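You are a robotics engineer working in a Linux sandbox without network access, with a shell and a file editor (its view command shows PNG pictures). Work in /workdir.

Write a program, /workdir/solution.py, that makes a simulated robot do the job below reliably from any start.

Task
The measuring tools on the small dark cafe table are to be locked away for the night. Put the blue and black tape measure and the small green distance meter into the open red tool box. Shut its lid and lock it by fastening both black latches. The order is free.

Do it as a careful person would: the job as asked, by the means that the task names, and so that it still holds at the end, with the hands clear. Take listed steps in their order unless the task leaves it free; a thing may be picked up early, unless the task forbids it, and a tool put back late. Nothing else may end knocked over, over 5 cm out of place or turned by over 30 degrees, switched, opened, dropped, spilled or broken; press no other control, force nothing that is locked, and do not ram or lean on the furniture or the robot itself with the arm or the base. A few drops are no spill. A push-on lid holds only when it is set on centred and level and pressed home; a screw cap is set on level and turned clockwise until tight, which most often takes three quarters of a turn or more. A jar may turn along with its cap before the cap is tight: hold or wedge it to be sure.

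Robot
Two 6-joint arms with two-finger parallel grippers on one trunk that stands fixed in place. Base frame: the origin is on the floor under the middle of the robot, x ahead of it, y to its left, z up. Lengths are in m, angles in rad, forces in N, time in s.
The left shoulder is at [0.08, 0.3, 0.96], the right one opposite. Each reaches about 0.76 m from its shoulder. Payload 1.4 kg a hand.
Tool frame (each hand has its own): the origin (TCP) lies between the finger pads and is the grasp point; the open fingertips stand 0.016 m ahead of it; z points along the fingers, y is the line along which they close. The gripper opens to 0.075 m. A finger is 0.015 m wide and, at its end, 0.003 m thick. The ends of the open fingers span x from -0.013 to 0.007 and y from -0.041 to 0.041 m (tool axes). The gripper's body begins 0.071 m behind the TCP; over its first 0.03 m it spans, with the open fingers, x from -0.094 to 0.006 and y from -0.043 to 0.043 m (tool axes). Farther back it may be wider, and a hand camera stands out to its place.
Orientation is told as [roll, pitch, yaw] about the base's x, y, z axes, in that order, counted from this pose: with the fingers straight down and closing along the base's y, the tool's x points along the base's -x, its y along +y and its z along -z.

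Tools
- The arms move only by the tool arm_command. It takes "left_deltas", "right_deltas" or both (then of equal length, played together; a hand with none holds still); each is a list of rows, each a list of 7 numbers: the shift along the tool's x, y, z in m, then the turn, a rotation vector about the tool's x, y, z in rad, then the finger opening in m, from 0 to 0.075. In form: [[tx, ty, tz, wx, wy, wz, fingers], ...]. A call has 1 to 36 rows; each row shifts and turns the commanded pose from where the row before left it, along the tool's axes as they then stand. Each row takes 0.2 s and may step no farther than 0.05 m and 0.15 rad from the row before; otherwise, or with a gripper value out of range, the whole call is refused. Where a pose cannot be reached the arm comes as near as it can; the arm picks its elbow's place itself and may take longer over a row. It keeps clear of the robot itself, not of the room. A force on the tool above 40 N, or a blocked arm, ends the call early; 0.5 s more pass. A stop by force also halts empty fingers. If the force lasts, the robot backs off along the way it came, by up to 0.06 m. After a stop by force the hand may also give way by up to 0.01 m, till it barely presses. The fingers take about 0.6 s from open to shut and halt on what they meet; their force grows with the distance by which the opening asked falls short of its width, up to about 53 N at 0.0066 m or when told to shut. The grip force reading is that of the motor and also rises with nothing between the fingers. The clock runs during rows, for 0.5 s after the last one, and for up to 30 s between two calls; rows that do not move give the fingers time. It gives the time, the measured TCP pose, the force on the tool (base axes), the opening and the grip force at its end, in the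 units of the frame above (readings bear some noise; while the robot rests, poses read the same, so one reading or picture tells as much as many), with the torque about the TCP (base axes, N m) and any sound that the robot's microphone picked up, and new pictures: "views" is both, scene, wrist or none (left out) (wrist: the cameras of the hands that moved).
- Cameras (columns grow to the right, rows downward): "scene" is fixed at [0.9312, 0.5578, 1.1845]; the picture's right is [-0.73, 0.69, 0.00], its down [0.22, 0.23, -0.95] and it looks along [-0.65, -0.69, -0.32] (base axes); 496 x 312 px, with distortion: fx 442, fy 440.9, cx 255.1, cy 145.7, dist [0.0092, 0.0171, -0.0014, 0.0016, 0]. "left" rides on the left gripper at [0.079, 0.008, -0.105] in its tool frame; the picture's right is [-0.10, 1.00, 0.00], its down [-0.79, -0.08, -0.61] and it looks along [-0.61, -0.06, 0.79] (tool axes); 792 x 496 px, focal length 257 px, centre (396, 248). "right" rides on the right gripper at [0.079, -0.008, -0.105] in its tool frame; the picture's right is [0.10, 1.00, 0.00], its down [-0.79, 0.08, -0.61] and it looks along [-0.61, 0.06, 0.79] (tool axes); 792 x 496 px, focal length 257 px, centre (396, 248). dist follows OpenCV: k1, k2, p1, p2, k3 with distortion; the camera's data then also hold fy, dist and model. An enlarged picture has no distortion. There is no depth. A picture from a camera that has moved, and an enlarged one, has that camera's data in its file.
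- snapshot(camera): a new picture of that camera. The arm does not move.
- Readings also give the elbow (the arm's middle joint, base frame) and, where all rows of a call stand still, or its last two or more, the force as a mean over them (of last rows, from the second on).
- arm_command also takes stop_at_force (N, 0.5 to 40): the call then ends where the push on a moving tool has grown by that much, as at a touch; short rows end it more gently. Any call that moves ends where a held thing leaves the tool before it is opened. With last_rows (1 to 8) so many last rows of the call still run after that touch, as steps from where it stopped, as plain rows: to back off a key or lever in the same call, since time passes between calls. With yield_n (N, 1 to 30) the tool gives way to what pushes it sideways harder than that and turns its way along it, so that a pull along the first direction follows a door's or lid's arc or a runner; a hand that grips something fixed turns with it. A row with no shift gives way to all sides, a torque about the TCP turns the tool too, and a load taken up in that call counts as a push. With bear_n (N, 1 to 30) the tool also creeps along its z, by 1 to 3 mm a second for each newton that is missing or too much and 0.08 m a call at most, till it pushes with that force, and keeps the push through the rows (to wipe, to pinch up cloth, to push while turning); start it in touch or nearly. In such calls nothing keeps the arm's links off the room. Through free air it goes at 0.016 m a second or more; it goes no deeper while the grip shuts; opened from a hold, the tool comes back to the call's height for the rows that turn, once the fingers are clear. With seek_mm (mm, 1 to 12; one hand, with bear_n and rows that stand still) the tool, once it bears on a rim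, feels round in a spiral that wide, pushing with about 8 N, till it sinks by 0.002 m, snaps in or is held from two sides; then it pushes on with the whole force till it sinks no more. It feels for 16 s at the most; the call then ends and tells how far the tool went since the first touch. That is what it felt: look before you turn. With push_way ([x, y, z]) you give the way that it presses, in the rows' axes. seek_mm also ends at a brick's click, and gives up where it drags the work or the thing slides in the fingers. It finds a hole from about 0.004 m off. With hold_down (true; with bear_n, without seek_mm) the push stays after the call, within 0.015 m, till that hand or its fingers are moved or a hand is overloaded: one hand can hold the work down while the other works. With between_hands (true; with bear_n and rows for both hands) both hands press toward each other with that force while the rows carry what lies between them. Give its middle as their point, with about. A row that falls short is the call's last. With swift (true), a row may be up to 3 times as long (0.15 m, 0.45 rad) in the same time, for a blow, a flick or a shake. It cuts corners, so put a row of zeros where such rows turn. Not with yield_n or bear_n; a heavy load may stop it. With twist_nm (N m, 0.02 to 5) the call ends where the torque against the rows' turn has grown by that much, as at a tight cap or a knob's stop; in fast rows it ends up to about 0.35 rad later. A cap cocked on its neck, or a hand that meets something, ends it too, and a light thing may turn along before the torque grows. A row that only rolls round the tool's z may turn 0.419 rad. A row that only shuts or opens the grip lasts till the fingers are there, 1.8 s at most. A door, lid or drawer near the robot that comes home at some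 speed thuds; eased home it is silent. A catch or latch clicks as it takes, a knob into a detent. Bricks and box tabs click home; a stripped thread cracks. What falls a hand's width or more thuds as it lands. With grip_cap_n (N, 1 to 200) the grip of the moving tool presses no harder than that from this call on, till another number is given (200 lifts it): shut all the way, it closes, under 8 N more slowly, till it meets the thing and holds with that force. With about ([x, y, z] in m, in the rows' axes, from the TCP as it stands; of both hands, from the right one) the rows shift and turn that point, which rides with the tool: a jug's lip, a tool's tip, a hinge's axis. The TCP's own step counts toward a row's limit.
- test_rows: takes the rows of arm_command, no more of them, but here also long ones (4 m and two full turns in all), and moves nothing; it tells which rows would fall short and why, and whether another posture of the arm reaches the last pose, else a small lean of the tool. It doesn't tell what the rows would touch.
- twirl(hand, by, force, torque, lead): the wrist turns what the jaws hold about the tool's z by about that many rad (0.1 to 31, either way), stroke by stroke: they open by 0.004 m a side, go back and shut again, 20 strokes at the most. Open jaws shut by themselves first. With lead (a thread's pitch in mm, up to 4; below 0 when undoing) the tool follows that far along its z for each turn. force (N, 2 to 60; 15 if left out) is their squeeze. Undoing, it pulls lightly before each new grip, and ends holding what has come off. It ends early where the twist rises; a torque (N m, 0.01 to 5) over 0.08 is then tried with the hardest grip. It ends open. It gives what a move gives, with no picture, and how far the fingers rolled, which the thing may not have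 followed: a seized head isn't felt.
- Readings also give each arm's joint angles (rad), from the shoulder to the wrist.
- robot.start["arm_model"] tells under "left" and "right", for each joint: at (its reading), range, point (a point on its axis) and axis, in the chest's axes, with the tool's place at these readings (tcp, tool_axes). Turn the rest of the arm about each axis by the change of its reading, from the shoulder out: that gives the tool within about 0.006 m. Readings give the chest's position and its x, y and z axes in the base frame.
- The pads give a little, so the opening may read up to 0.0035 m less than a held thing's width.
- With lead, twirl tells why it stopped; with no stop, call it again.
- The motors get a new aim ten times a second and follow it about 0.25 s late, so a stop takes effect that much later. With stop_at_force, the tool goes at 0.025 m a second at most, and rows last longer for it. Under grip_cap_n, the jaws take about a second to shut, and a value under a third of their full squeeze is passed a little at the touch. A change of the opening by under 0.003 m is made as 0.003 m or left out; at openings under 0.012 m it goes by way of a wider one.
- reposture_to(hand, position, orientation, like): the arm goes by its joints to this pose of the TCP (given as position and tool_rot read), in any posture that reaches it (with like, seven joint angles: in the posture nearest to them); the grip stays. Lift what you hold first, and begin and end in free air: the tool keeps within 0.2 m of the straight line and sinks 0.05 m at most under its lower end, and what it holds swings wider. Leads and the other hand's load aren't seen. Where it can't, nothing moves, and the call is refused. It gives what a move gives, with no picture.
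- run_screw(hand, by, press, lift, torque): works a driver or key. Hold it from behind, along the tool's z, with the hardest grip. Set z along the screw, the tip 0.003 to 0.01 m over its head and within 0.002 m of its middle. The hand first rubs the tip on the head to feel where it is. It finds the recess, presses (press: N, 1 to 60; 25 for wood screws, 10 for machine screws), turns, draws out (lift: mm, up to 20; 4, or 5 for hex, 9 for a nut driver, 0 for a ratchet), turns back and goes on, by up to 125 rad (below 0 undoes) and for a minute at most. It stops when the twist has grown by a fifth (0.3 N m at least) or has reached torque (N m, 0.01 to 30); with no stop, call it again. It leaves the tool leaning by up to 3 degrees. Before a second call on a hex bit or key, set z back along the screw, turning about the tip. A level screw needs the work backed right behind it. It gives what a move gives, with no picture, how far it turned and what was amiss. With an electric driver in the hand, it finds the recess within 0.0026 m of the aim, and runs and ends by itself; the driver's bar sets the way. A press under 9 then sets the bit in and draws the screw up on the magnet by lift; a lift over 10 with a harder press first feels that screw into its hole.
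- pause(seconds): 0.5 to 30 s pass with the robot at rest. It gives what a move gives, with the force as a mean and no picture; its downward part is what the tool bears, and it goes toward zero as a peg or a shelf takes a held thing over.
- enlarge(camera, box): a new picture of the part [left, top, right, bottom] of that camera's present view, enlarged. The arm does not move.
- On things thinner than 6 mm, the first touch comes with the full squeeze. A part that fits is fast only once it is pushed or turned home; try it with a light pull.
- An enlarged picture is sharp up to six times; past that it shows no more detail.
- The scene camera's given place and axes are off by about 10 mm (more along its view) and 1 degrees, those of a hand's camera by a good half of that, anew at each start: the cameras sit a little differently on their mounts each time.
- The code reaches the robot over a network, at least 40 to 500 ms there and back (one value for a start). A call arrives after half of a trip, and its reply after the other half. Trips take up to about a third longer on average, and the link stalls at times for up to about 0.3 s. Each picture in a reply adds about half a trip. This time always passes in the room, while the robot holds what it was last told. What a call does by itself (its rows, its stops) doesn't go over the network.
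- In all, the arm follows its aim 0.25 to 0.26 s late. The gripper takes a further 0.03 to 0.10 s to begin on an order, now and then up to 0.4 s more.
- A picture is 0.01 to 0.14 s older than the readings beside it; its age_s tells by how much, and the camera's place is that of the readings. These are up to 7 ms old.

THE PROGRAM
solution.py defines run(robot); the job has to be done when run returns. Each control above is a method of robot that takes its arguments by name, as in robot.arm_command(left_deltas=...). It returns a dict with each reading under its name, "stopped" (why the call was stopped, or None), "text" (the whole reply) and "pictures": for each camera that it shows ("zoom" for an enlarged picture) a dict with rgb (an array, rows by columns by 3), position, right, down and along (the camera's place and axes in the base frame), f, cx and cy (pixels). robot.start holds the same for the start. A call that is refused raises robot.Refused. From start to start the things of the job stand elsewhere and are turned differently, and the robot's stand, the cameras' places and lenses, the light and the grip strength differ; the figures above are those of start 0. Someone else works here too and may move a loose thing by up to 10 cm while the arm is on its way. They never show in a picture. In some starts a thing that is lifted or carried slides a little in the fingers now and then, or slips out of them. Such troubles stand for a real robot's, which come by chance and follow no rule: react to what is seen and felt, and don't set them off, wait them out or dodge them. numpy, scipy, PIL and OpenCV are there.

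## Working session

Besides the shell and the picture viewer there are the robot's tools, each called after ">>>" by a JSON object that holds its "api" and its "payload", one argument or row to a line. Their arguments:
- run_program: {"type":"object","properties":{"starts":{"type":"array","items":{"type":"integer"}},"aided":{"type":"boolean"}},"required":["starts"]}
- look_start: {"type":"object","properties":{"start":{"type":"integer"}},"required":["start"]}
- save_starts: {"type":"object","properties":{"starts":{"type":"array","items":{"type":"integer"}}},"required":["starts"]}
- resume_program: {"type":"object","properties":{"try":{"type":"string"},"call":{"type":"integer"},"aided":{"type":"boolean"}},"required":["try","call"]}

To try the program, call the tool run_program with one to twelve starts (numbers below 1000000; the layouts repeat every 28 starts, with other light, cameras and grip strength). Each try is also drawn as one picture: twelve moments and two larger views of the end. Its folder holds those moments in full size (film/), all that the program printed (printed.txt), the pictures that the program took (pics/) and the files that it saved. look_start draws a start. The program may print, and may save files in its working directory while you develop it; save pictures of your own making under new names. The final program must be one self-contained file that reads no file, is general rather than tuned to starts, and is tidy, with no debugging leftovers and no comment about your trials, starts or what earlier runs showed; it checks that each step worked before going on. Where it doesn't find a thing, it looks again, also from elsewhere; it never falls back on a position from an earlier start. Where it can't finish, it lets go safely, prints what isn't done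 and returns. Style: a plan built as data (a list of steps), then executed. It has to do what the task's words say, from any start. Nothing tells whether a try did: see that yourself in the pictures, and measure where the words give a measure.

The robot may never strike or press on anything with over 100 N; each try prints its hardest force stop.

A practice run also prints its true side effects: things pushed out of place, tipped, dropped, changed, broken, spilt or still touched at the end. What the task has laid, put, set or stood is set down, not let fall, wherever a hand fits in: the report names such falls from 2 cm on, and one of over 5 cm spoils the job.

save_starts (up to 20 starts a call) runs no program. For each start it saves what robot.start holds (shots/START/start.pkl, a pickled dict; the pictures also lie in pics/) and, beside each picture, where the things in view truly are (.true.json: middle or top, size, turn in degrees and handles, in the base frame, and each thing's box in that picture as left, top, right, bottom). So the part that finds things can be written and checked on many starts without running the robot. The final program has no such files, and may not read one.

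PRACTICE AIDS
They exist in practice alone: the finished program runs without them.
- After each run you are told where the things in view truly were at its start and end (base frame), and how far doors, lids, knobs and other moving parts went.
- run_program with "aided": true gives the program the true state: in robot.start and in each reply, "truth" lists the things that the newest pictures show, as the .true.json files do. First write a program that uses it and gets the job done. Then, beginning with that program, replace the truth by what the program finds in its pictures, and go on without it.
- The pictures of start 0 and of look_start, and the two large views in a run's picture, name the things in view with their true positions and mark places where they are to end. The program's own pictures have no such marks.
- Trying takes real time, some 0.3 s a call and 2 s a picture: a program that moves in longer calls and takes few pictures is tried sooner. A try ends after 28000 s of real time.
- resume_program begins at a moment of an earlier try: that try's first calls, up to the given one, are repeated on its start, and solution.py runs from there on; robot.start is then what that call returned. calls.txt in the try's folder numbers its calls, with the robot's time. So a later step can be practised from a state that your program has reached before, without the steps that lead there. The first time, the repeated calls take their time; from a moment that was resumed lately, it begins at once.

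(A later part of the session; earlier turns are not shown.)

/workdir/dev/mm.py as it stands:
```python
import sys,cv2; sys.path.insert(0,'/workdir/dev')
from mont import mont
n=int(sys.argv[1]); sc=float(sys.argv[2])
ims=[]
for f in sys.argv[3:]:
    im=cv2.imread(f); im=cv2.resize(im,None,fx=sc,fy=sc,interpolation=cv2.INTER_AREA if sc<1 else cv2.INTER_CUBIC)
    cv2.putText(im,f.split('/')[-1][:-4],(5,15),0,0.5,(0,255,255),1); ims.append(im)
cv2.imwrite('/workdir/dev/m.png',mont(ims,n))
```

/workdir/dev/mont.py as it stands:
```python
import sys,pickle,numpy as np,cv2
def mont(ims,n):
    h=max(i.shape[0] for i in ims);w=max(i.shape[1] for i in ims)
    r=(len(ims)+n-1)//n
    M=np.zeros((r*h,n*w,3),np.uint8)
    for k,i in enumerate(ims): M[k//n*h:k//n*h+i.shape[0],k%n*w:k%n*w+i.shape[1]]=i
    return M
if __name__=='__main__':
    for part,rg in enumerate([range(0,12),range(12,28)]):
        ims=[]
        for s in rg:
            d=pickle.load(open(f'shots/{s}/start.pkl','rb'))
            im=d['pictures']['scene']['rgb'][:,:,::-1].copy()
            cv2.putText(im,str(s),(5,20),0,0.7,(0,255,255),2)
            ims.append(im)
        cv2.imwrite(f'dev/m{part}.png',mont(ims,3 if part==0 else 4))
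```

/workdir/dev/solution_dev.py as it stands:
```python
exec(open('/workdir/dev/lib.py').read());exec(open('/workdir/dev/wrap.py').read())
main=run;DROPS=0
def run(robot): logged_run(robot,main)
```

View /workdir/dev/m.png

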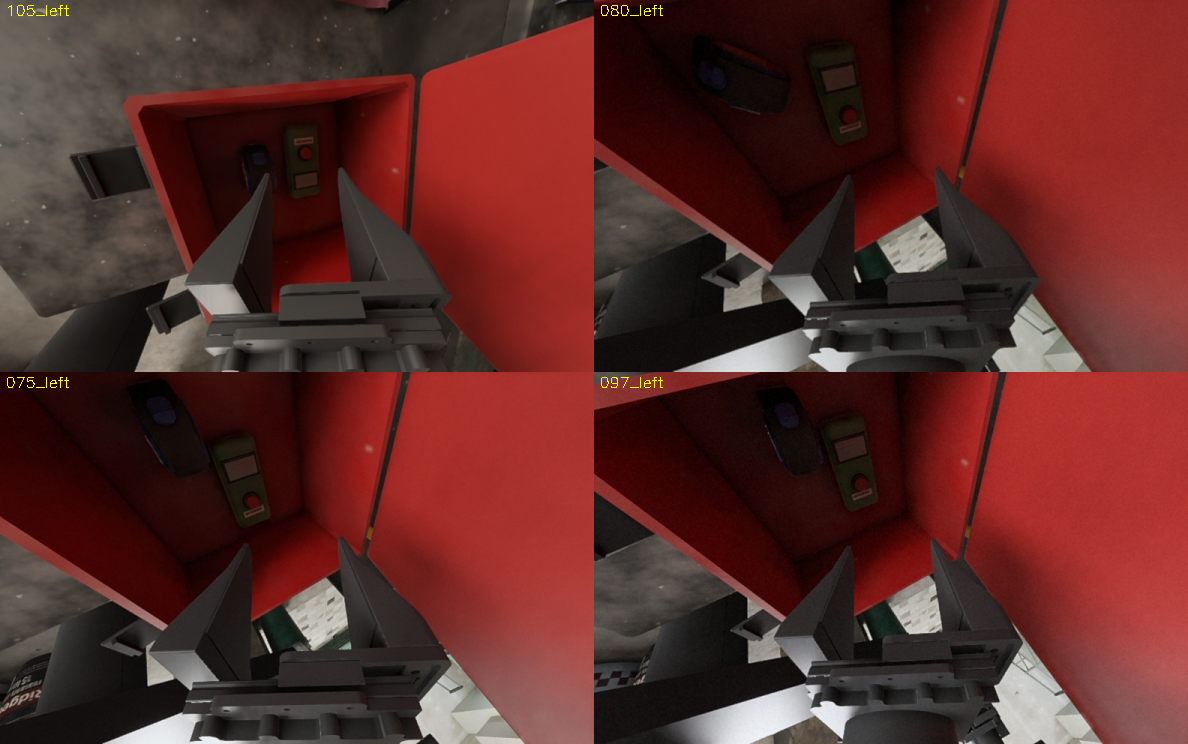

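>>> {"api": "run_program", "payload": {
  "starts": [2011,2012,2013,2014,2015,2016,2017,2018,2019]
}}

```text
start 2011: the program ran to its end; ended at 262 s after 116 calls; force stops 0; side effects: none; picture: runs/028_start2011/film.png
truly, at the start (base frame, m): tape measure middle [0.285, -0.016, 0.768], turned -67.0 degrees; laser distance meter middle [0.4, 0.095, 0.749], turned -98.0 degrees; red tool box lid middle [0.58, -0.198, 1.009], turned to 78.0 degrees (shut 0.0, open 100.0); red tool box first latch middle [0.442, 0.042, 0.863], turned to 80.0 degrees (shut 0.0, open 80.0); red tool box second latch middle [0.34, -0.06, 0.863], turned to 80.0 degrees (shut 0.0, open 80.0); work glove middle [0.579, 0.265, 0.764]; measure key middle [0.385, 0.097, 0.768], slid to -0.0 (shut 0.0, open 0.004); red tool box middle [0.495, -0.113, 0.81], turned -135.0 degrees; work glove middle [0.657, 0.344, 0.764]; chipboard offcut middle [0.697, 0.244, 0.743], turned 137.0 degrees; open screw box middle [0.68, 0.128, 0.809], turned 135.0 degrees; open screw box middle [0.784, 0.207, 0.804], turned -130.0 degrees
truly, at the end (base frame, m): tape measure middle [0.549, -0.097, 0.774], turned -42.0 degrees; laser distance meter middle [0.493, -0.164, 0.755], turned -135.0 degrees; red tool box lid middle [0.495, -0.114, 0.911], turned to -0.0 degrees (shut 0.0, open 100.0); red tool box first latch middle [0.454, 0.027, 0.885], turned to 0.0 degrees (shut 0.0, open 80.0); red tool box second latch middle [0.353, -0.075, 0.885], turned to 0.1 degrees (shut 0.0, open 80.0); measure key middle [0.482, -0.153, 0.774], slid to -0.0 (shut 0.0, open 0.004); black flask middle [0.472, -0.745, 1.015], turned 135.0 degrees; red tool box middle [0.495, -0.114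, 0.81], turned -135.0 degrees; work glove middle [0.579, 0.265, 0.764]
truly, parts that move: red tool box lid turns from 0 (shut) to 100 (open) degrees: 78 at the start, -0 to 78 on the way, -0 at the end; red tool box first latch turns from 0 (shut) to 80 (open) degrees: 80 at the start, -0 to 80 on the way, 0 at the end; red tool box second latch turns from 0 (shut) to 80 (open) degrees: 80 at the start, 0.1 to 80 on the way, 0.1 at the end; measure key slides from 0 (shut) to 4 (open) mm: -0 at the start, -0 to -0 on the way, -0 at the end
fasten the first latch: row 2 steps farther than a row can; nothing moved
Both tools are in the box, its lid is shut and both latches are fastened.

start 2012: the program ran to its end; ended at 275 s after 111 calls; force stops 0; side effects: none; picture: runs/028_start2012/film.png
truly, at the start (base frame, m): tape measure middle [0.262, 0.083, 0.768], turned 70.0 degrees; laser distance meter middle [0.298, 0.215, 0.749], turned -178.0 degrees; red tool box lid middle [0.58, -0.127, 1.009], turned to 78.0 degrees (shut 0.0, open 100.0); red tool box first latch middle [0.442, 0.113, 0.863], turned to 80.0 degrees (shut 0.0, open 80.0); red tool box second latch middle [0.34, 0.011, 0.863], turned to 80.0 degrees (shut 0.0, open 80.0); measure key middle [0.298, 0.23, 0.768], slid to -0.0 (shut 0.0, open 0.004); work glove middle [0.579, 0.335, 0.764]; red tool box middle [0.495, -0.042, 0.81], turned -135.0 degrees; work glove middle [0.657, 0.415, 0.764]; open screw box middle [0.68, 0.199, 0.809], turned 135.0 degrees; chipboard offcut middle [0.697, 0.315, 0.743], turned 137.0 degrees; masking tape roll middle [0.771, -0.361, 0.924], turned 135.0 degrees; crumpled cloth middle [0.688, -0.559, 0.902], turned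 165.0 degrees; open screw box middle [0.784, 0.277, 0.804], turned -130.0 degrees; black flask middle [0.472, -0.674, 1.015], turned 135.0 degrees
truly, at the end (base frame, m): tape measure middle [0.503, 0.016, 0.774], turned -116.0 degrees; red tool box lid middle [0.494, -0.044, 0.911], turned to -0.0 degrees (shut 0.0, open 100.0); red tool box first latch middle [0.454, 0.098, 0.885], turned to 0.0 degrees (shut 0.0, open 80.0); red tool box second latch middle [0.352, -0.004, 0.885], turned to 0.0 degrees (shut 0.0, open 80.0); black flask middle [0.472, -0.674, 1.015], turned 135.0 degrees; work glove middle [0.579, 0.335, 0.764]
truly, parts that move: red tool box lid turns from 0 (shut) to 100 (open) degrees: 78 at the start, -0 to 78 on the way, -0 at the end; red tool box first latch turns from 0 (shut) to 80 (open) degrees: 80 at the start, -0 to 80 on the way, 0 at the end; red tool box second latch turns from 0 (shut) to 80 (open) degrees: 80 at the start, 0 to 80 on the way, 0 at the end; measure key slides from 0 (shut) to 4 (open) mm: -0 at the start, -0 to -0 on the way, -0 at the end
Both tools are in the box, its lid is shut and both latches are fastened.

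start 2013: the program ran to its end; ended at 264 s after 117 calls; force stops 0; side effects: none; picture: runs/028_start2013/film.png
truly, at the start (base frame, m): tape measure middle [0.32, 0.0, 0.768], turned 3.0 degrees; laser distance meter middle [0.417, 0.092, 0.749], turned -153.0 degrees; red tool box lid middle [0.615, -0.162, 1.009], turned to 78.0 degrees (shut 0.0, open 100.0); red tool box first latch middle [0.477, 0.077, 0.863], turned to 80.0 degrees (shut 0.0, open 80.0); red tool box second latch middle [0.375, -0.024, 0.863], turned to 80.0 degrees (shut 0.0, open 80.0); measure key middle [0.41, 0.105, 0.768], slid to -0.0 (shut 0.0, open 0.004); work glove middle [0.614, 0.3, 0.764]; red tool box middle [0.53, -0.078, 0.81], turned -135.0 degrees; work glove middle [0.692, 0.379, 0.764]; open screw box middle [0.715, 0.164, 0.809], turned 135.0 degrees; chipboard offcut middle [0.732, 0.279, 0.743], turned 137.0 degrees; masking tape roll middle [0.806, -0.396, 0.888], turned 135.0 degrees; masking tape roll middle [0.806, -0.396, 0.924], turned 135.0 degrees; open screw box middle [0.82, 0.242, 0.804], turned -130.0 degrees; black flask middle [0.507, -0.709, 1.015], turned 135.0 degrees; crumpled cloth middle [0.723, -0.595, 0.902], turned 165.0 degrees
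truly, at the end (base frame, m): tape measure middle [0.538, -0.042, 0.774], turned 45.0 degrees; laser distance meter middle [0.528, -0.136, 0.755], turned -139.0 degrees; red tool box lid middle [0.53, -0.077, 0.911], turned to -0.0 degrees (shut 0.0, open 100.0); red tool box first latch middle [0.49, 0.064, 0.885], turned to 0.0 degrees (shut 0.0, open 80.0); red tool box second latch middle [0.389, -0.038, 0.885], turned to 0.1 degrees (shut 0.0, open 80.0); black flask middle [0.507, -0.709, 1.015], turned 135.0 degrees
truly, parts that move: red tool box lid turns from 0 (shut) to 100 (open) degrees: 78 at the start, -0 to 78 on the way, -0 at the end; red tool box first latch turns from 0 (shut) to 80 (open) degrees: 80 at the start, 0 to 80 on the way, 0 at the end; red tool box second latch turns from 0 (shut) to 80 (open) degrees: 80 at the start, 0.1 to 80 on the way, 0.1 at the end; measure key slides from 0 (shut) to 4 (open) mm: -0 at the start, -0 to -0 on the way, -0 at the end
Both tools are in the box, its lid is shut and both latches are fastened.

start 2014: the program ran to its end; ended at 242 s after 114 calls; force stops 0; side effects: none; picture: runs/028_start2014/film.png
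truly, at the start (base frame, m): tape measure middle [0.337, 0.047, 0.768], turned 28.0 degrees; laser distance meter middle [0.421, 0.155, 0.749], turned 8.0 degrees; red tool box lid middle [0.65, -0.127, 1.009], turned to 78.0 degrees (shut 0.0, open 100.0); red tool box first latch middle [0.512, 0.113, 0.863], turned to 80.0 degrees (shut 0.0, open 80.0); red tool box second latch middle [0.411, 0.011, 0.863], turned to 80.0 degrees (shut 0.0, open 80.0); measure key middle [0.423, 0.14, 0.768], slid to -0.0 (shut 0.0, open 0.004); work glove middle [0.65, 0.335, 0.764]; red tool box middle [0.566, -0.042, 0.81], turned -135.0 degrees; work glove middle [0.728, 0.415, 0.764]; open screw box middle [0.751, 0.199, 0.809], turned 135.0 degrees; chipboard offcut middle [0.767, 0.315, 0.743], turned 137.0 degrees; black flask middle [0.542, -0.674, 1.015], turned 135.0 degrees; crumpled cloth middle [0.759, -0.559, 0.902], turned 165.0 degrees
truly, at the end (base frame, m): tape measure middle [0.584, 0.021, 0.774], turned 41.0 degrees; laser distance meter middle [0.592, -0.055, 0.755], turned 133.0 degrees; red tool box lid middle [0.565, -0.042, 0.911], turned to -0.0 degrees (shut 0.0, open 100.0); red tool box first latch middle [0.526, 0.099, 0.885], turned to 0.0 degrees (shut 0.0, open 80.0); red tool box second latch middle [0.424, -0.003, 0.885], turned to 0.1 degrees (shut 0.0, open 80.0); black flask middle [0.542, -0.674, 1.015], turned 135.0 degrees
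truly, parts that move: red tool box lid turns from 0 (shut) to 100 (open) degrees: 78 at the start, -0 to 78 on the way, -0 at the end; red tool box first latch turns from 0 (shut) to 80 (open) degrees: 80 at the start, 0 to 80 on the way, 0 at the end; red tool box second latch turns from 0 (shut) to 80 (open) degrees: 80 at the start, 0.1 to 80 on the way, 0.1 at the end; measure key slides from 0 (shut) to 4 (open) mm: -0 at the start, -0 to -0 on the way, -0 at the end
Both tools are in the box, its lid is shut and both latches are fastened.

start 2015: the program ran to its end; ended at 374 s after 197 calls; force stops 0; side effects: none; picture: runs/028_start2015/film.png
truly, at the start (base frame, m): tape measure middle [0.313, 0.12, 0.768], turned -125.0 degrees; laser distance meter middle [0.424, 0.054, 0.749], turned 30.0 degrees; red tool box lid middle [0.65, -0.198, 1.009], turned to 78.0 degrees (shut 0.0, open 100.0); red tool box first latch middle [0.512, 0.042, 0.863], turned to 80.0 degrees (shut 0.0, open 80.0); red tool box second latch middle [0.411, -0.06, 0.863], turned to 80.0 degrees (shut 0.0, open 80.0); red tool box middle [0.566, -0.113, 0.81], turned -135.0 degrees; work glove middle [0.65, 0.265, 0.764]; measure key middle [0.431, 0.041, 0.768], slid to -0.0 (shut 0.0, open 0.004); work glove middle [0.728, 0.344, 0.764]; chipboard offcut middle [0.767, 0.244, 0.743], turned 137.0 degrees; open screw box middle [0.751, 0.128, 0.809], turned 135.0 degrees
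truly, at the end (base frame, m): laser distance meter middle [0.614, -0.083, 0.755], turned 41.0 degrees; red tool box lid middle [0.575, -0.111, 0.911], turned to -0.0 degrees (shut 0.0, open 100.0); red tool box first latch middle [0.543, 0.033, 0.885], turned to 0.0 degrees (shut 0.0, open 80.0); red tool box second latch middle [0.436, -0.063, 0.885], turned to 0.1 degrees (shut 0.0, open 80.0)
truly, parts that move: red tool box lid turns from 0 (shut) to 100 (open) degrees: 78 at the start, -0 to 78 on the way, -0 at the end; red tool box first latch turns from 0 (shut) to 80 (open) degrees: 80 at the start, 0 to 80 on the way, 0 at the end; red tool box second latch turns from 0 (shut) to 80 (open) degrees: 80 at the start, 0.1 to 80 on the way, 0.1 at the end; measure key slides from 0 (shut) to 4 (open) mm: -0 at the start, -0 to -0 on the way, -0 at the end
put the distance meter into the box: the fingers missed the distance meter
put the distance meter into the box: the fingers missed the distance meter
put the distance meter into the box: the box is no longer as it was
shut the lid: the box is no longer as it was
Both tools are in the box, its lid is shut and both latches are fastened.

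start 2016: the program ran to its end; ended at 276 s after 114 calls; force stops 0; side effects: none; picture: runs/028_start2016/film.png
truly, at the start (base frame, m): tape measure middle [0.264, 0.06, 0.768], turned 178.0 degrees; laser distance meter middle [0.328, 0.107, 0.749], turned -135.0 degrees; red tool box lid middle [0.615, -0.162, 1.009], turned to 78.0 degrees (shut 0.0, open 100.0); red tool box first latch middle [0.477, 0.077, 0.863], turned to 80.0 degrees (shut 0.0, open 80.0); red tool box second latch middle [0.375, -0.024, 0.863], turned to 80.0 degrees (shut 0.0, open 80.0); measure key middle [0.317, 0.118, 0.768], slid to -0.0 (shut 0.0, open 0.004); work glove middle [0.614, 0.3, 0.764]; red tool box middle [0.53, -0.078, 0.81], turned -135.0 degrees; work glove middle [0.692, 0.379, 0.764]; board screw middle [0.69, 0.181, 0.759], turned 41.0 degrees; open screw box middle [0.715, 0.164, 0.809], turned 135.0 degrees; board screw middle [0.712, 0.16, 0.759], turned -6.0 degrees; chipboard offcut middle [0.732, 0.279, 0.743], turned 137.0 degrees; masking tape roll middle [0.806, -0.396, 0.924], turned 135.0 degrees; open screw box middle [0.82, 0.242, 0.804], turned -130.0 degrees; crumpled cloth middle [0.723, -0.595, 0.902], turned 165.0 degrees
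truly, at the end (base frame, m): tape measure middle [0.52, -0.158, 0.774], turned -106.0 degrees; red tool box lid middle [0.53, -0.077, 0.911], turned to -0.0 degrees (shut 0.0, open 100.0); red tool box first latch middle [0.49, 0.064, 0.885], turned to 0.0 degrees (shut 0.0, open 80.0); red tool box second latch middle [0.389, -0.038, 0.885], turned to 0.0 degrees (shut 0.0, open 80.0); black flask middle [0.507, -0.709, 1.015], turned 135.0 degrees; work glove middle [0.614, 0.3, 0.764]
truly, parts that move: red tool box lid turns from 0 (shut) to 100 (open) degrees: 78 at the start, -0 to 78 on the way, -0 at the end; red tool box first latch turns from 0 (shut) to 80 (open) degrees: 80 at the start, -0 to 80 on the way, 0 at the end; red tool box second latch turns from 0 (shut) to 80 (open) degrees: 80 at the start, 0 to 80 on the way, 0 at the end; measure key slides from 0 (shut) to 4 (open) mm: -0 at the start, -0 to -0 on the way, -0 at the end
Both tools are in the box, its lid is shut and both latches are fastened.

start 2017: the program ran to its end; ended at 263 s after 117 calls; force stops 0; side effects: none; picture: runs/028_start2017/film.png
truly, at the start (base frame, m): tape measure middle [0.317, 0.025, 0.768], turned -19.0 degrees; laser distance meter middle [0.398, 0.165, 0.749], turned -3.0 degrees; red tool box lid middle [0.615, -0.162, 1.009], turned to 78.0 degrees (shut 0.0, open 100.0); red tool box first latch middle [0.477, 0.077, 0.863], turned to 80.0 degrees (shut 0.0, open 80.0); red tool box second latch middle [0.375, -0.024, 0.863], turned to 80.0 degrees (shut 0.0, open 80.0); measure key middle [0.397, 0.15, 0.768], slid to -0.0 (shut 0.0, open 0.004); work glove middle [0.614, 0.3, 0.764]; red tool box middle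 [0.53, -0.078, 0.81], turned -135.0 degrees; work glove middle [0.692, 0.379, 0.764]; open screw box middle [0.715, 0.164, 0.809], turned 135.0 degrees; chipboard offcut middle [0.732, 0.279, 0.743], turned 137.0 degrees; masking tape roll middle [0.806, -0.396, 0.924], turned 135.0 degrees; open screw box middle [0.82, 0.242, 0.804], turned -130.0 degrees; black flask middle [0.507, -0.709, 1.015], turned 135.0 degrees; crumpled cloth middle [0.723, -0.595, 0.902], turned 165.0 degrees
truly, at the end (base frame, m): tape measure middle [0.526, 0.001, 0.774], turned 94.0 degrees; red tool box lid middle [0.53, -0.077, 0.911], turned to -0.0 degrees (shut 0.0, open 100.0); red tool box first latch middle [0.49, 0.064, 0.885], turned to 0.0 degrees (shut 0.0, open 80.0); red tool box second latch middle [0.389, -0.038, 0.885], turned to 0.0 degrees (shut 0.0, open 80.0); black flask middle [0.507, -0.709, 1.015], turned 135.0 degrees
truly, parts that move: red tool box lid turns from 0 (shut) to 100 (open) degrees: 78 at the start, -0 to 78 on the way, -0 at the end; red tool box first latch turns from 0 (shut) to 80 (open) degrees: 80 at the start, 0 to 80 on the way, 0 at the end; red tool box second latch turns from 0 (shut) to 80 (open) degrees: 80 at the start, -0 to 80 on the way, 0 at the end; measure key slides from 0 (shut) to 4 (open) mm: -0 at the start, -0 to -0 on the way, -0 at the end
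Both tools are in the box, its lid is shut and both latches are fastened.

start 2018: the program ran to its end; ended at 332 s after 160 calls; force stops 0; side effects: none; picture: runs/028_start2018/film.png
truly, at the start (base frame, m): tape measure middle [0.497, 0.069, 0.768], turned -116.0 degrees; laser distance meter middle [0.438, 0.132, 0.749], turned -55.0 degrees; red tool box lid middle [0.686, -0.162, 1.009], turned to 78.0 degrees (shut 0.0, open 100.0); red tool box first latch middle [0.548, 0.077, 0.863], turned to 80.0 degrees (shut 0.0, open 80.0); red tool box second latch middle [0.446, -0.024, 0.863], turned to 80.0 degrees (shut 0.0, open 80.0); measure key middle [0.426, 0.123, 0.768], slid to -0.0 (shut 0.0, open 0.004); work glove middle [0.685, 0.3, 0.764]; red tool box middle [0.601, -0.078, 0.81], turned -135.0 degrees; work glove middle [0.763, 0.379, 0.764]; open screw box middle [0.786, 0.164, 0.809], turned 135.0 degrees; chipboard offcut middle [0.803, 0.279, 0.743], turned 137.0 degrees
truly, at the end (base frame, m): tape measure middle [0.586, -0.138, 0.774], turned 135.0 degrees; laser distance meter middle [0.645, -0.068, 0.755], turned -130.0 degrees; red tool box lid middle [0.601, -0.077, 0.911], turned to -0.0 degrees (shut 0.0, open 100.0); red tool box first latch middle [0.561, 0.064, 0.885], turned to 0.0 degrees (shut 0.0, open 80.0); red tool box second latch middle [0.459, -0.038, 0.885], turned to 0.0 degrees (shut 0.0, open 80.0)
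truly, parts that move: red tool box lid turns from 0 (shut) to 100 (open) degrees: 78 at the start, -0 to 78 on the way, -0 at the end; red tool box first latch turns from 0 (shut) to 80 (open) degrees: 80 at the start, 0 to 80 on the way, 0 at the end; red tool box second latch turns from 0 (shut) to 80 (open) degrees: 80 at the start, -0 to 80 on the way, 0 at the end; measure key slides from 0 (shut) to 4 (open) mm: -0 at the start, -0 to -0 on the way, -0 at the end
Both tools are in the box, its lid is shut and both latches are fastened.

start 2019: the program ran to its end; ended at 261 s after 113 calls; force stops 0; side effects: none; picture: runs/028_start2019/film.png
truly, at the start (base frame, m): tape measure middle [0.343, 0.064, 0.768], turned 92.0 degrees; laser distance meter middle [0.26, 0.006, 0.749], turned 61.0 degrees; red tool box lid middle [0.58, -0.198, 1.009], turned to 78.0 degrees (shut 0.0, open 100.0); red tool box first latch middle [0.442, 0.042, 0.863], turned to 80.0 degrees (shut 0.0, open 80.0); red tool box second latch middle [0.34, -0.06, 0.863], turned to 80.0 degrees (shut 0.0, open 80.0); work glove middle [0.579, 0.265, 0.764]; red tool box middle [0.495, -0.113, 0.81], turned -135.0 degrees; work glove middle [0.657, 0.344, 0.764]; measure key middle [0.273, -0.002, 0.768], slid to -0.0 (shut 0.0, open 0.004); chipboard offcut middle [0.697, 0.244, 0.743], turned 137.0 degrees; open screw box middle [0.68, 0.128, 0.809], turned 135.0 degrees; open screw box middle [0.784, 0.207, 0.804], turned -130.0 degrees
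truly, at the end (base frame, m): tape measure middle [0.554, -0.104, 0.774], turned 141.0 degrees; laser distance meter middle [0.483, -0.135, 0.755], turned -134.0 degrees; red tool box lid middle [0.496, -0.116, 0.911], turned to -0.0 degrees (shut 0.0, open 100.0); red tool box first latch middle [0.454, 0.025, 0.885], turned to 0.0 degrees (shut 0.0, open 80.0); red tool box second latch middle [0.354, -0.079, 0.885], turned to 0.0 degrees (shut 0.0, open 80.0); black flask middle [0.472, -0.745, 1.015], turned 135.0 degrees; red tool box middle [0.496, -0.116, 0.81], turned -134.0 degrees
truly, parts that move: red tool box lid turns from 0 (shut) to 100 (open) degrees: 78 at the start, -0 to 78 on the way, -0 at the end; red tool box first latch turns from 0 (shut) to 80 (open) degrees: 80 at the start, -0 to 80 on the way, 0 at the end; red tool box second latch turns from 0 (shut) to 80 (open) degrees: 80 at the start, -0 to 80 on the way, 0 at the end; measure key slides from 0 (shut) to 4 (open) mm: -0 at the start, -0 to -0 on the way, -0 at the end
Both tools are in the box, its lid is shut and both latches are fastened.
```

```bash
cd /workdir; cmp solution.py dev/final_v2.py && echo same; ls runs/028_start2015 runs/028_start2015/film; ls runs/028_start2015/pics | grep png | tr '\n' ' '; echo; cat runs/028_start2015/printed.txt; grep -n -i "refus" runs/028_start2011/calls.txt | head; head -c 600 runs/028_start2015/pics/003_left.json
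```

```text
same
runs/028_start2015:
calls.txt
film
film.png
pics
printed.txt
solution.py

runs/028_start2015/film:
00_0s.png
01_33s.png
02_55s.png
03_83s.png
04_109s.png
05_131s.png
06_157s.png
07_185s.png
08_232s.png
09_277s.png
10_310s.png
11_374s.png
000_left.png 000_right.png 000_scene.png 001_scene.png 004_left.png 006_left.png 009_left.png 014_right.png 017_right.png 020_right.png 022_right.png 025_right.png 028_right.png 030_right.png 034_right.png 036_right.png 039_right.png 041_right.png 047_right.png 059_right.png 063_right.png 065_right.png 067_right.png 069_right.png 072_right.png 079_scene.png 080_right.png 084_right.png 086_right.png 089_right.png 091_right.png 093_right.png 096_right.png 098_right.png 106_scene.png 107_right.png 108_scene.png 110_left.png 113_left.png 115_left.png 117_left.png 119_left.png 125_left.png 127_scene.png 130_left.png 137_left.png 140_right.png 143_right.png 145_right.png 147_right.png 150_right.png 152_right.png 154_right.png 156_right.png 158_right.png 163_right.png 173_right.png 176_right.png 178_scene.png 180_right.png 181_scene.png 187_right.png 188_scene.png 198_left.png 200_left.png 207_left.png 210_left.png 212_left.png 215_left.png 220_left.png 223_left.png 
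put the distance meter into the box: the fingers missed the distance meter
put the distance meter into the box: the fingers missed the distance meter
put the distance meter into the box: the box is no longer as it was
shut the lid: the box is no longer as it was
Both tools are in the box, its lid is shut and both latches are fastened.head: cannot open 'runs/028_start2015/pics/003_left.json' for reading: No such file or directory
```

View /workdir/runs/028_start2015/film.png

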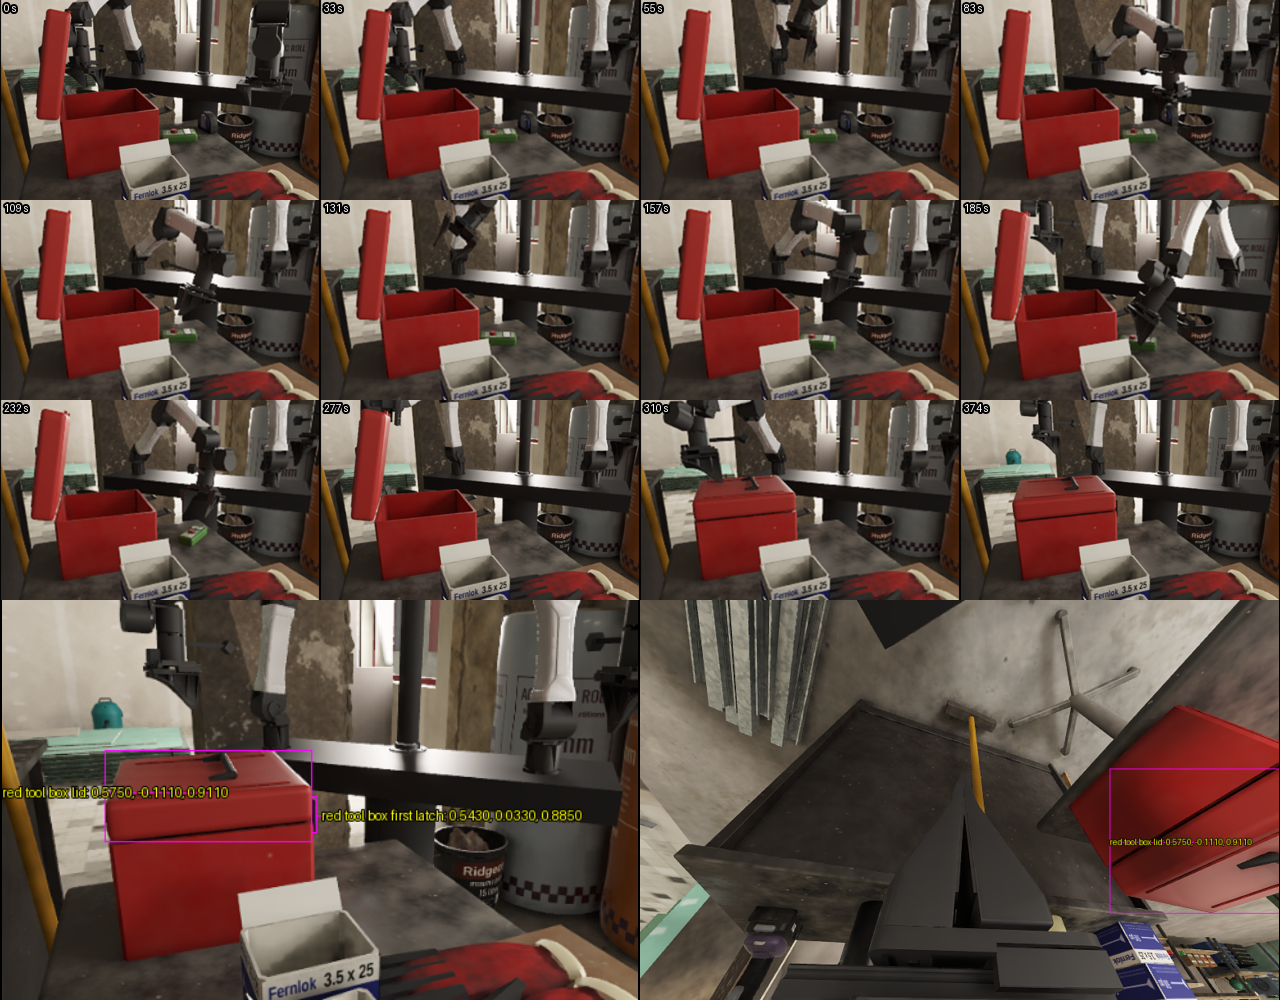

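```bash
cd /workdir; p=runs/028_start2015/pics; python3 dev/mm.py 3 0.55 $p/063_right.png $p/065_right.png $p/067_right.png $p/069_right.png $p/072_right.png $p/080_right.png $p/091_right.png $p/093_right.png $p/096_right.png $p/098_right.png $p/107_right.png $p/173_right.png; sed -n 48,125p runs/028_start2015/calls.txt | awk '{printf "%s:%s%s ",$1,$2,substr($4,1,1)}'
```

```text
48:109.5a 49:109.6s 50:111.0a 51:111.1s 52:112.7a 53:112.8s 54:114.3a 55:114.4s 56:115.8a 57:115.9s 58:117.3a 59:118.8a 60:120.0a 61:121.5a 62:122.9a 63:123.0s 64:123.2s 65:126.8a 66:131.0a 67:131.2s 68:134.4a 69:134.5s 70:139.8a 71:139.9s 72:145.0a 73:145.1s 74:146.7a 75:146.8s 76:148.2a 77:148.4s 78:150.0a 79:150.1s 80:151.3a 81:152.6a 82:154.2a 83:155.9a 84:157.2a 85:163.3a 86:163.4s 87:163.6s 88:164.3s 89:171.2a 90:171.3s 91:175.2a 92:175.3s 93:176.8a 94:176.9s 95:178.8a 96:178.9s 97:181.5a 98:181.7s 99:183.1a 100:184.7a 101:187.3a 102:190.5a 103:190.7s 104:191.8a 105:191.9s 106:193.9a 107:195.1a 108:195.3s 109:197.0a 110:198.6a 111:199.6a 112:201.5a 113:202.9a 114:203.1s 115:207.9a 116:211.6a 117:211.8s 118:214.6a 119:214.7s 120:219.9a 121:220.1s 122:224.4a 123:224.6s 124:232.0a 125:232.1s 
```

View /workdir/dev/m.png

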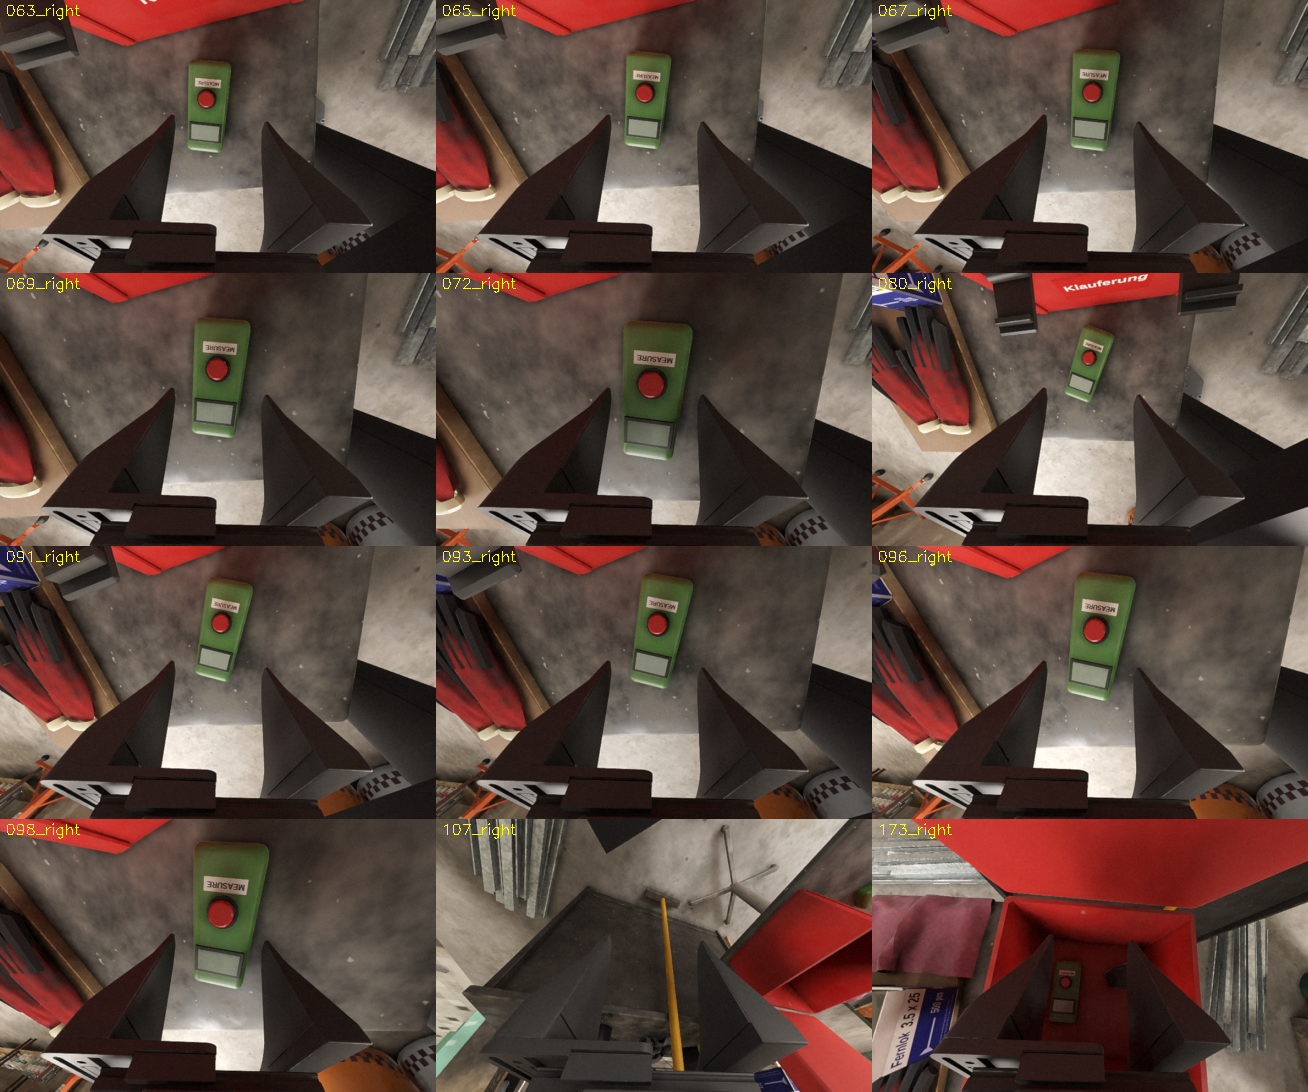

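```bash
cd /workdir; cp dev/solution_dev.py solution.py
```

```text
(no output)
```

>>> {"api": "run_program", "payload": {
  "starts": [2015,2011],
  "aided": true
}}

```text
start 2015: the program ran to its end; ended at 262 s after 130 calls; force stops 0; side effects: none; picture: runs/029_start2015/film.png
truly, at the start (base frame, m): tape measure middle [0.313, 0.12, 0.768], turned -125.0 degrees; laser distance meter middle [0.424, 0.054, 0.749], turned 30.0 degrees; red tool box lid middle [0.65, -0.198, 1.009], turned to 78.0 degrees (shut 0.0, open 100.0); red tool box first latch middle [0.512, 0.042, 0.863], turned to 80.0 degrees (shut 0.0, open 80.0); red tool box second latch middle [0.411, -0.06, 0.863], turned to 80.0 degrees (shut 0.0, open 80.0); red tool box middle [0.566, -0.113, 0.81], turned -135.0 degrees; work glove middle [0.65, 0.265, 0.764]; measure key middle [0.431, 0.041, 0.768], slid to -0.0 (shut 0.0, open 0.004); work glove middle [0.728, 0.344, 0.764]; chipboard offcut middle [0.767, 0.244, 0.743], turned 137.0 degrees; open screw box middle [0.751, 0.128, 0.809], turned 135.0 degrees
truly, at the end (base frame, m): tape measure middle [0.547, -0.2, 0.774], turned -110.0 degrees; red tool box lid middle [0.565, -0.113, 0.911], turned to -0.0 degrees (shut 0.0, open 100.0); red tool box first latch middle [0.526, 0.029, 0.885], turned to 0.0 degrees (shut 0.0, open 80.0); red tool box second latch middle [0.424, -0.073, 0.885], turned to 0.0 degrees (shut 0.0, open 80.0)
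truly, parts that move: red tool box lid turns from 0 (shut) to 100 (open) degrees: 78 at the start, -0 to 78 on the way, -0 at the end; red tool box first latch turns from 0 (shut) to 80 (open) degrees: 80 at the start, 0 to 80 on the way, 0 at the end; red tool box second latch turns from 0 (shut) to 80 (open) degrees: 80 at the start, -0 to 80 on the way, 0 at the end; measure key slides from 0 (shut) to 4 (open) mm: -0 at the start, -0 to -0 on the way, -0 at the end
put the tape measure into the box: the tape measure is no longer where it was
shut the lid: the box is no longer as it was
shut the lid: the box is no longer as it was
Both tools are in the box, its lid is shut and both latches are fastened.

start 2011: the program ran to its end; ended at 248 s after 111 calls; force stops 0; side effects: none; picture: runs/029_start2011/film.png
truly, at the start (base frame, m): tape measure middle [0.285, -0.016, 0.768], turned -67.0 degrees; laser distance meter middle [0.4, 0.095, 0.749], turned -98.0 degrees; red tool box lid middle [0.58, -0.198, 1.009], turned to 78.0 degrees (shut 0.0, open 100.0); red tool box first latch middle [0.442, 0.042, 0.863], turned to 80.0 degrees (shut 0.0, open 80.0); red tool box second latch middle [0.34, -0.06, 0.863], turned to 80.0 degrees (shut 0.0, open 80.0); work glove middle [0.579, 0.265, 0.764]; measure key middle [0.385, 0.097, 0.768], slid to -0.0 (shut 0.0, open 0.004); red tool box middle [0.495, -0.113, 0.81], turned -135.0 degrees; work glove middle [0.657, 0.344, 0.764]; chipboard offcut middle [0.697, 0.244, 0.743], turned 137.0 degrees; open screw box middle [0.68, 0.128, 0.809], turned 135.0 degrees; open screw box middle [0.784, 0.207, 0.804], turned -130.0 degrees
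truly, at the end (base frame, m): tape measure middle [0.552, -0.093, 0.774], turned -42.0 degrees; red tool box lid middle [0.496, -0.115, 0.911], turned to -0.0 degrees (shut 0.0, open 100.0); red tool box first latch middle [0.454, 0.026, 0.885], turned to 0.0 degrees (shut 0.0, open 80.0); red tool box second latch middle [0.354, -0.077, 0.885], turned to 0.0 degrees (shut 0.0, open 80.0); black flask middle [0.472, -0.745, 1.015], turned 135.0 degrees; red tool box middle [0.496, -0.115, 0.81], turned -134.0 degrees; work glove middle [0.579, 0.265, 0.764]
truly, parts that move: red tool box lid turns from 0 (shut) to 100 (open) degrees: 78 at the start, -0 to 78 on the way, -0 at the end; red tool box first latch turns from 0 (shut) to 80 (open) degrees: 80 at the start, -0 to 80 on the way, 0 at the end; red tool box second latch turns from 0 (shut) to 80 (open) degrees: 80 at the start, -0 to 80 on the way, 0 at the end; measure key slides from 0 (shut) to 4 (open) mm: -0 at the start, -0 to -0 on the way, -0 at the end
Both tools are in the box, its lid is shut and both latches are fastened.
```

```bash
cd /workdir; grep -E "look|confirm|discover|PRINT|MOVED" runs/029_start2015/trace.txt | sed -e 's/  */ /g' -e 's/<.*//' | cut -c1-135 | head -90
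```

```text
 discover d scene True [ 0.87 3986.26] at [222. -22. 14.] up2 err [0. 6. 0.] -7
 discover t scene False [ 0.46 813.31] None
#2 t5 l n10 p[38.16 17.94 92.55] F[ 2.7 -0.6 0.3] o0.0751 
#3 look left True [181. 0.99 2.83] box [ 571.06 -117.15 745.12] [134.72 78.37] 
 confirm d left True [ 0.84 3034.76] at [222. -19. 14.] up2 err [-2. 3. 0.] -0
 discover t left False [ 0.84 3034.76] None
#4 t9 l n13 p[38.82 18.4 93.72] F[-3. -1.6 0. ] o0.0751 
#5 look left True [113. 1. 2.75] box [ 570.43 -118.41 744.57] [134.86 78.4 ] 
 confirm d left True [ 0.83 3768.73] at [222. -18. 14.] up2 err [-2. 3. 0.] 0
 discover t left True [ 0.42 1552.09] at [344. 14. 33.] up2 err [-0. 1. 0.] -1
#6 t16 l n21 p[38.09 17.45 91.5 ] F[ 1.7 0.4 -1.6] o0.0751 
#7 look left True [168. 0.98 5.09] box [ 568.86 -117.73 743.92] [134.76 78.49] 
 confirm d left True [ 0.86 3279.05] at [222. -19. 14.] up2 err [-1. 3. -0.] -0
 confirm t left True [ 0.82 484.01] at [344. 14. 33.] up2 err [ 0. -0. 0.] -2
#9 t32 r n4 p[ 39.19 -30.39 90.43] F[4.7 0.3 0.3] o0.0751 
#10 t35 r n8 p[ 34.57 -11.19 98.21] F[ 1.1 0.3 -0.9] o0.0751 
#11 look right True [92. 0.84 1.39] box [ 562.84 -117.65 743.37] [134.5 78.49] 
 confirm d right True [ 0.85 4026.98] at [223. -19. 14.] up2 err [-2. 4. -0.] -0
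 confirm t right True [ 0.78 674.96] at [343. 14. 33.] up2 err [ 1. -0. 0.] 2
#12 t38 r n8 p[ 37.42 7.86 100.56] F[-1.8 -4.2 -2.3] o0.0751 
#13 look right True [111. 0.92 14.51] box [ 564.59 -117.34 744.1 ] [134.68 78.5 ] 
 confirm d right True [ 0.84 4063.35] at [222. -19. 14.] up2 err [-1. 4. -0.] -1
 confirm t right None [ 0.84 4063.35] at [343. 14. 33.] up2 err [ 1. -0. 0.] 2
#14 t44 r n21 p[ 35.4 -1.33 100.1 ] F[-0.1 -1.9 -1.8] o0.0751 
#15 look right False [43. 0.7 0.37] box [ 564.69 -121.1 743.74] [134.95 78.5 ] 
#16 t48 r n17 p[ 35.2 -11.64 99.33] F[3. 4.8 0.1] o0.0751 
#17 look right True [156. 0.96 10.57] box [ 561.59 -119.86 744.05] [134.71 78.34] 
 confirm d right True [ 0.88 4032.14] at [223. -19. 14.] up2 err [-2. 4. 0.] 1
 confirm t right None [ 0.88 4032.14] at [346. 9. 34.] up2 err [2. 5. 1.] 2
#18 t53 r n10 p[41.6 3.33 95.07] F[-1.1 0.1 0.5] o0.0751 
#19 look right True [28. 0.82 0.52] box [ 562.59 -119.84 745.09] [134.7 78.31] 
 confirm t right True [ 0.88 968.68] at [341. 11. 34.] up2 err [4. 0. 1.] 2
#22 look right True [25. 1. 0.43] box [ 587.75 -121.87 745.06] [134.94 78.31] 
 confirm t right True [ 0.77 549.23] at [353. 17. 34.] up2 err [-9. 5. 1.] -1
 confirm d right True [ 0.83 4197.98] at [228. -14. 14.] up2 err [-9. 4. 0.] 0
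 confirm t right True [ 0.77 548.62] at [353. 16. 34.] up2 err [-8. 5. 1.] -2
#24 look right True [28. 1. 1.34] box [ 587.69 -123.52 745.04] [134.79 78.31] 
 confirm t right True [ 0.79 550.01] at [353. 16. 34.] up2 err [-8. 5. 1.] -0
 confirm d right True [ 0.83 4178.15] at [227. -15. 14.] up2 err [-8. 4. 0.] 0
 confirm t right True [ 0.79 548.8 ] at [353. 16. 34.] up2 err [-8. 5. 1.] -0
#26 look right False 0 box [ 587.69 -123.52 745.04] [134.79 78.31] 
 confirm t right True [ 0.76 577.83] at [354. 15. 34.] up2 err [-8. 6. 1.] -0
#28 look right False 0 box [ 587.69 -123.52 745.04] [134.79 78.31] 
 confirm t right True [ 0.78 605.16] at [355. 15. 34.] up2 err [-8. 8. 1.] -0
#30 look right False 0 box [ 587.69 -123.52 745.04] [134.79 78.31] 
 confirm t right True [ 0.76 642.69] at [355. 12. 34.] up2 err [-6. 10. 1.] -1
#34 look right False [54. 0.61 0.67] box [ 587.69 -123.52 745.04] [134.79 78.31] 
#35 look scene True [171. 0.82 30.22] box [ 568.39 -119.32 742.88] [135.08 78.29] 
 confirm d scene True [ 0.87 3942.66] at [222. -23. 14.] up2 err [2. 6. 0.] -6
PRINT put the tape measure into the box: the tape measure is no longer where it was
#36 look scene True [172. 0.81 0.19] box [ 568.41 -119.4 742.89] [135.02 78.28] 
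#40 look right True [72. 0.69 0.76] box [ 569.23 -119.31 744.08] [135.06 78.28] 
 confirm d right True [ 0.65 1611.05] at [220. -17. 14.] up2 err [-1. 1. 0.] -1
#49 look right True [76. 0.83 4.27] box [ 569.48 -119.43 744.25] [135.09 78.26] 
 confirm t right True [ 0.93 2079.61] at [-49. 74. 39.] up2 err [1. 0. 0.] -8
#52 look right False 0 box [ 569.48 -119.43 744.25] [135.09 78.26] 
 confirm d right True [ 0.79 4006.29] at [222. -28. 14.] up2 err [ 5. 10. 0.] -0
 confirm d right True [ 0.79 3985.37] at [222. -28. 14.] up2 err [ 4. 10. 0.] 0
#54 look right False 0 box [ 569.48 -119.43 744.25] [135.09 78.26] 
 confirm d right True [ 0.79 4016.46] at [219. -28. 14.] up2 err [7. 8. 0.] 0
 confirm d right True [ 0.79 4015.56] at [219. -28. 14.] up2 err [7. 8. 0.] -0
#56 look right False 0 box [ 569.48 -119.43 744.25] [135.09 78.26] 
 confirm d right True [ 0.79 4010.99] at [219. -27. 14.] up2 err [6. 7. 0.] -1
#58 look right False 0 box [ 569.48 -119.43 744.25] [135.09 78.26] 
 confirm d right True [ 0.77 4006.41] at [219. -27. 14.] up2 err [6. 7. 0.] -0
#60 look right False 0 box [ 569.48 -119.43 744.25] [135.09 78.26] 
 confirm d right True [ 0.75 4011.98] at [219. -28. 14.] up2 err [7. 8. 0.] -1
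#65 look right True [51. 1. 21.43] box [ 570.57 -118.31 744.19] [135.01 78.26] 
#74 look right True [49. 1. 25.56] box [ 570.32 -118.03 743.36] [134.97 78.23] 
 confirm d right True [ 0.92 3922.68] at [-33. -40. 20.] up2 err [-0. 0. 0.] 0
#78 look right True [66. 0.83 13.91] box [ 544.63 -127.05 743.17] [147.69 77.81] 
PRINT shut the lid: the box is no longer as it was
#79 look scene True [176. 0.82 2. ] box [ 570.4 -118.09 743.22] [134.98 78.27] 
#81 look right True [66. 0.85 6.93] box [ 541.4 -128.94 743.13] [148.76 77.49] 
PRINT shut the lid: the box is no longer as it was
#83 look scene True [176. 0.81 2.38] box [ 570.55 -118.13 743.16] [135.03 78.3 ] 
#85 look right False [64. 0.61 3.02] box [ 570.55 -118.13 743.16] [135.03 78.3 ] 
#86 look scene True [176. 0.82 0.02] box [ 570.55 -118.1 743.19] [135.02 78.29] 
#91 look right False [48. 0.54 7.63] box [ 570.55 -118.1 743.19] [135.02 0. ] 
#92 look scene True [160. 0.69 0.48] box [ 570.58 -118.42 742.86] [135.35 -0.36] 
#101 look left True [63. 0.97 3.27] box [ 568.91 -118.83 743.52] [134.76 -0.3 ] 
#103 look left True [52. 0.92 3.98] box [ 569.46 -118.08 743.66] [134.67 -0.29] 
#109 look left True [52. 0.92 1.1 ] box [ 570.12 -117.28 743.63] [134.59 -0.28] 
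#111 t221 l n21 p[ 54.88 11.3 103.49] F[-0.8 0.5 -1.9] o0.0 
#112 look left True [107. 0.88 2.26] box [ 570.3 -116.89 743.8 ] [134.51 -0.14] 
#114 look left True [140. 1. 6.53] box [ 569.25 -117.02 743.58] [134.76 -0.09] 
#116 look left True [118. 0.89 0.81] box [ 569.49 -116.98 743.66] [134.79 -0.11] 
#122 look left True [121. 0.92 0.35] box [ 570.25 -116.73 743.69] [134.88 -0.13] 
#124 t248 l n18 p[ 47.96 3.31 102.17] F[ 3.1 -2.9 -0.3] o0.0 
#125 look left True [116. 0.93 0.43] box [ 570.24 -116.6 743.64] [134.89 -0.1 ] 
```

```bash
cd /workdir; p=runs/029_start2015/ov; python3 dev/mm.py 2 0.8 $p/015r.jpg $p/022r.jpg $p/060r.jpg $p/078r.jpg $p/085r.jpg $p/036s.jpg
```

```text
(no output)
```

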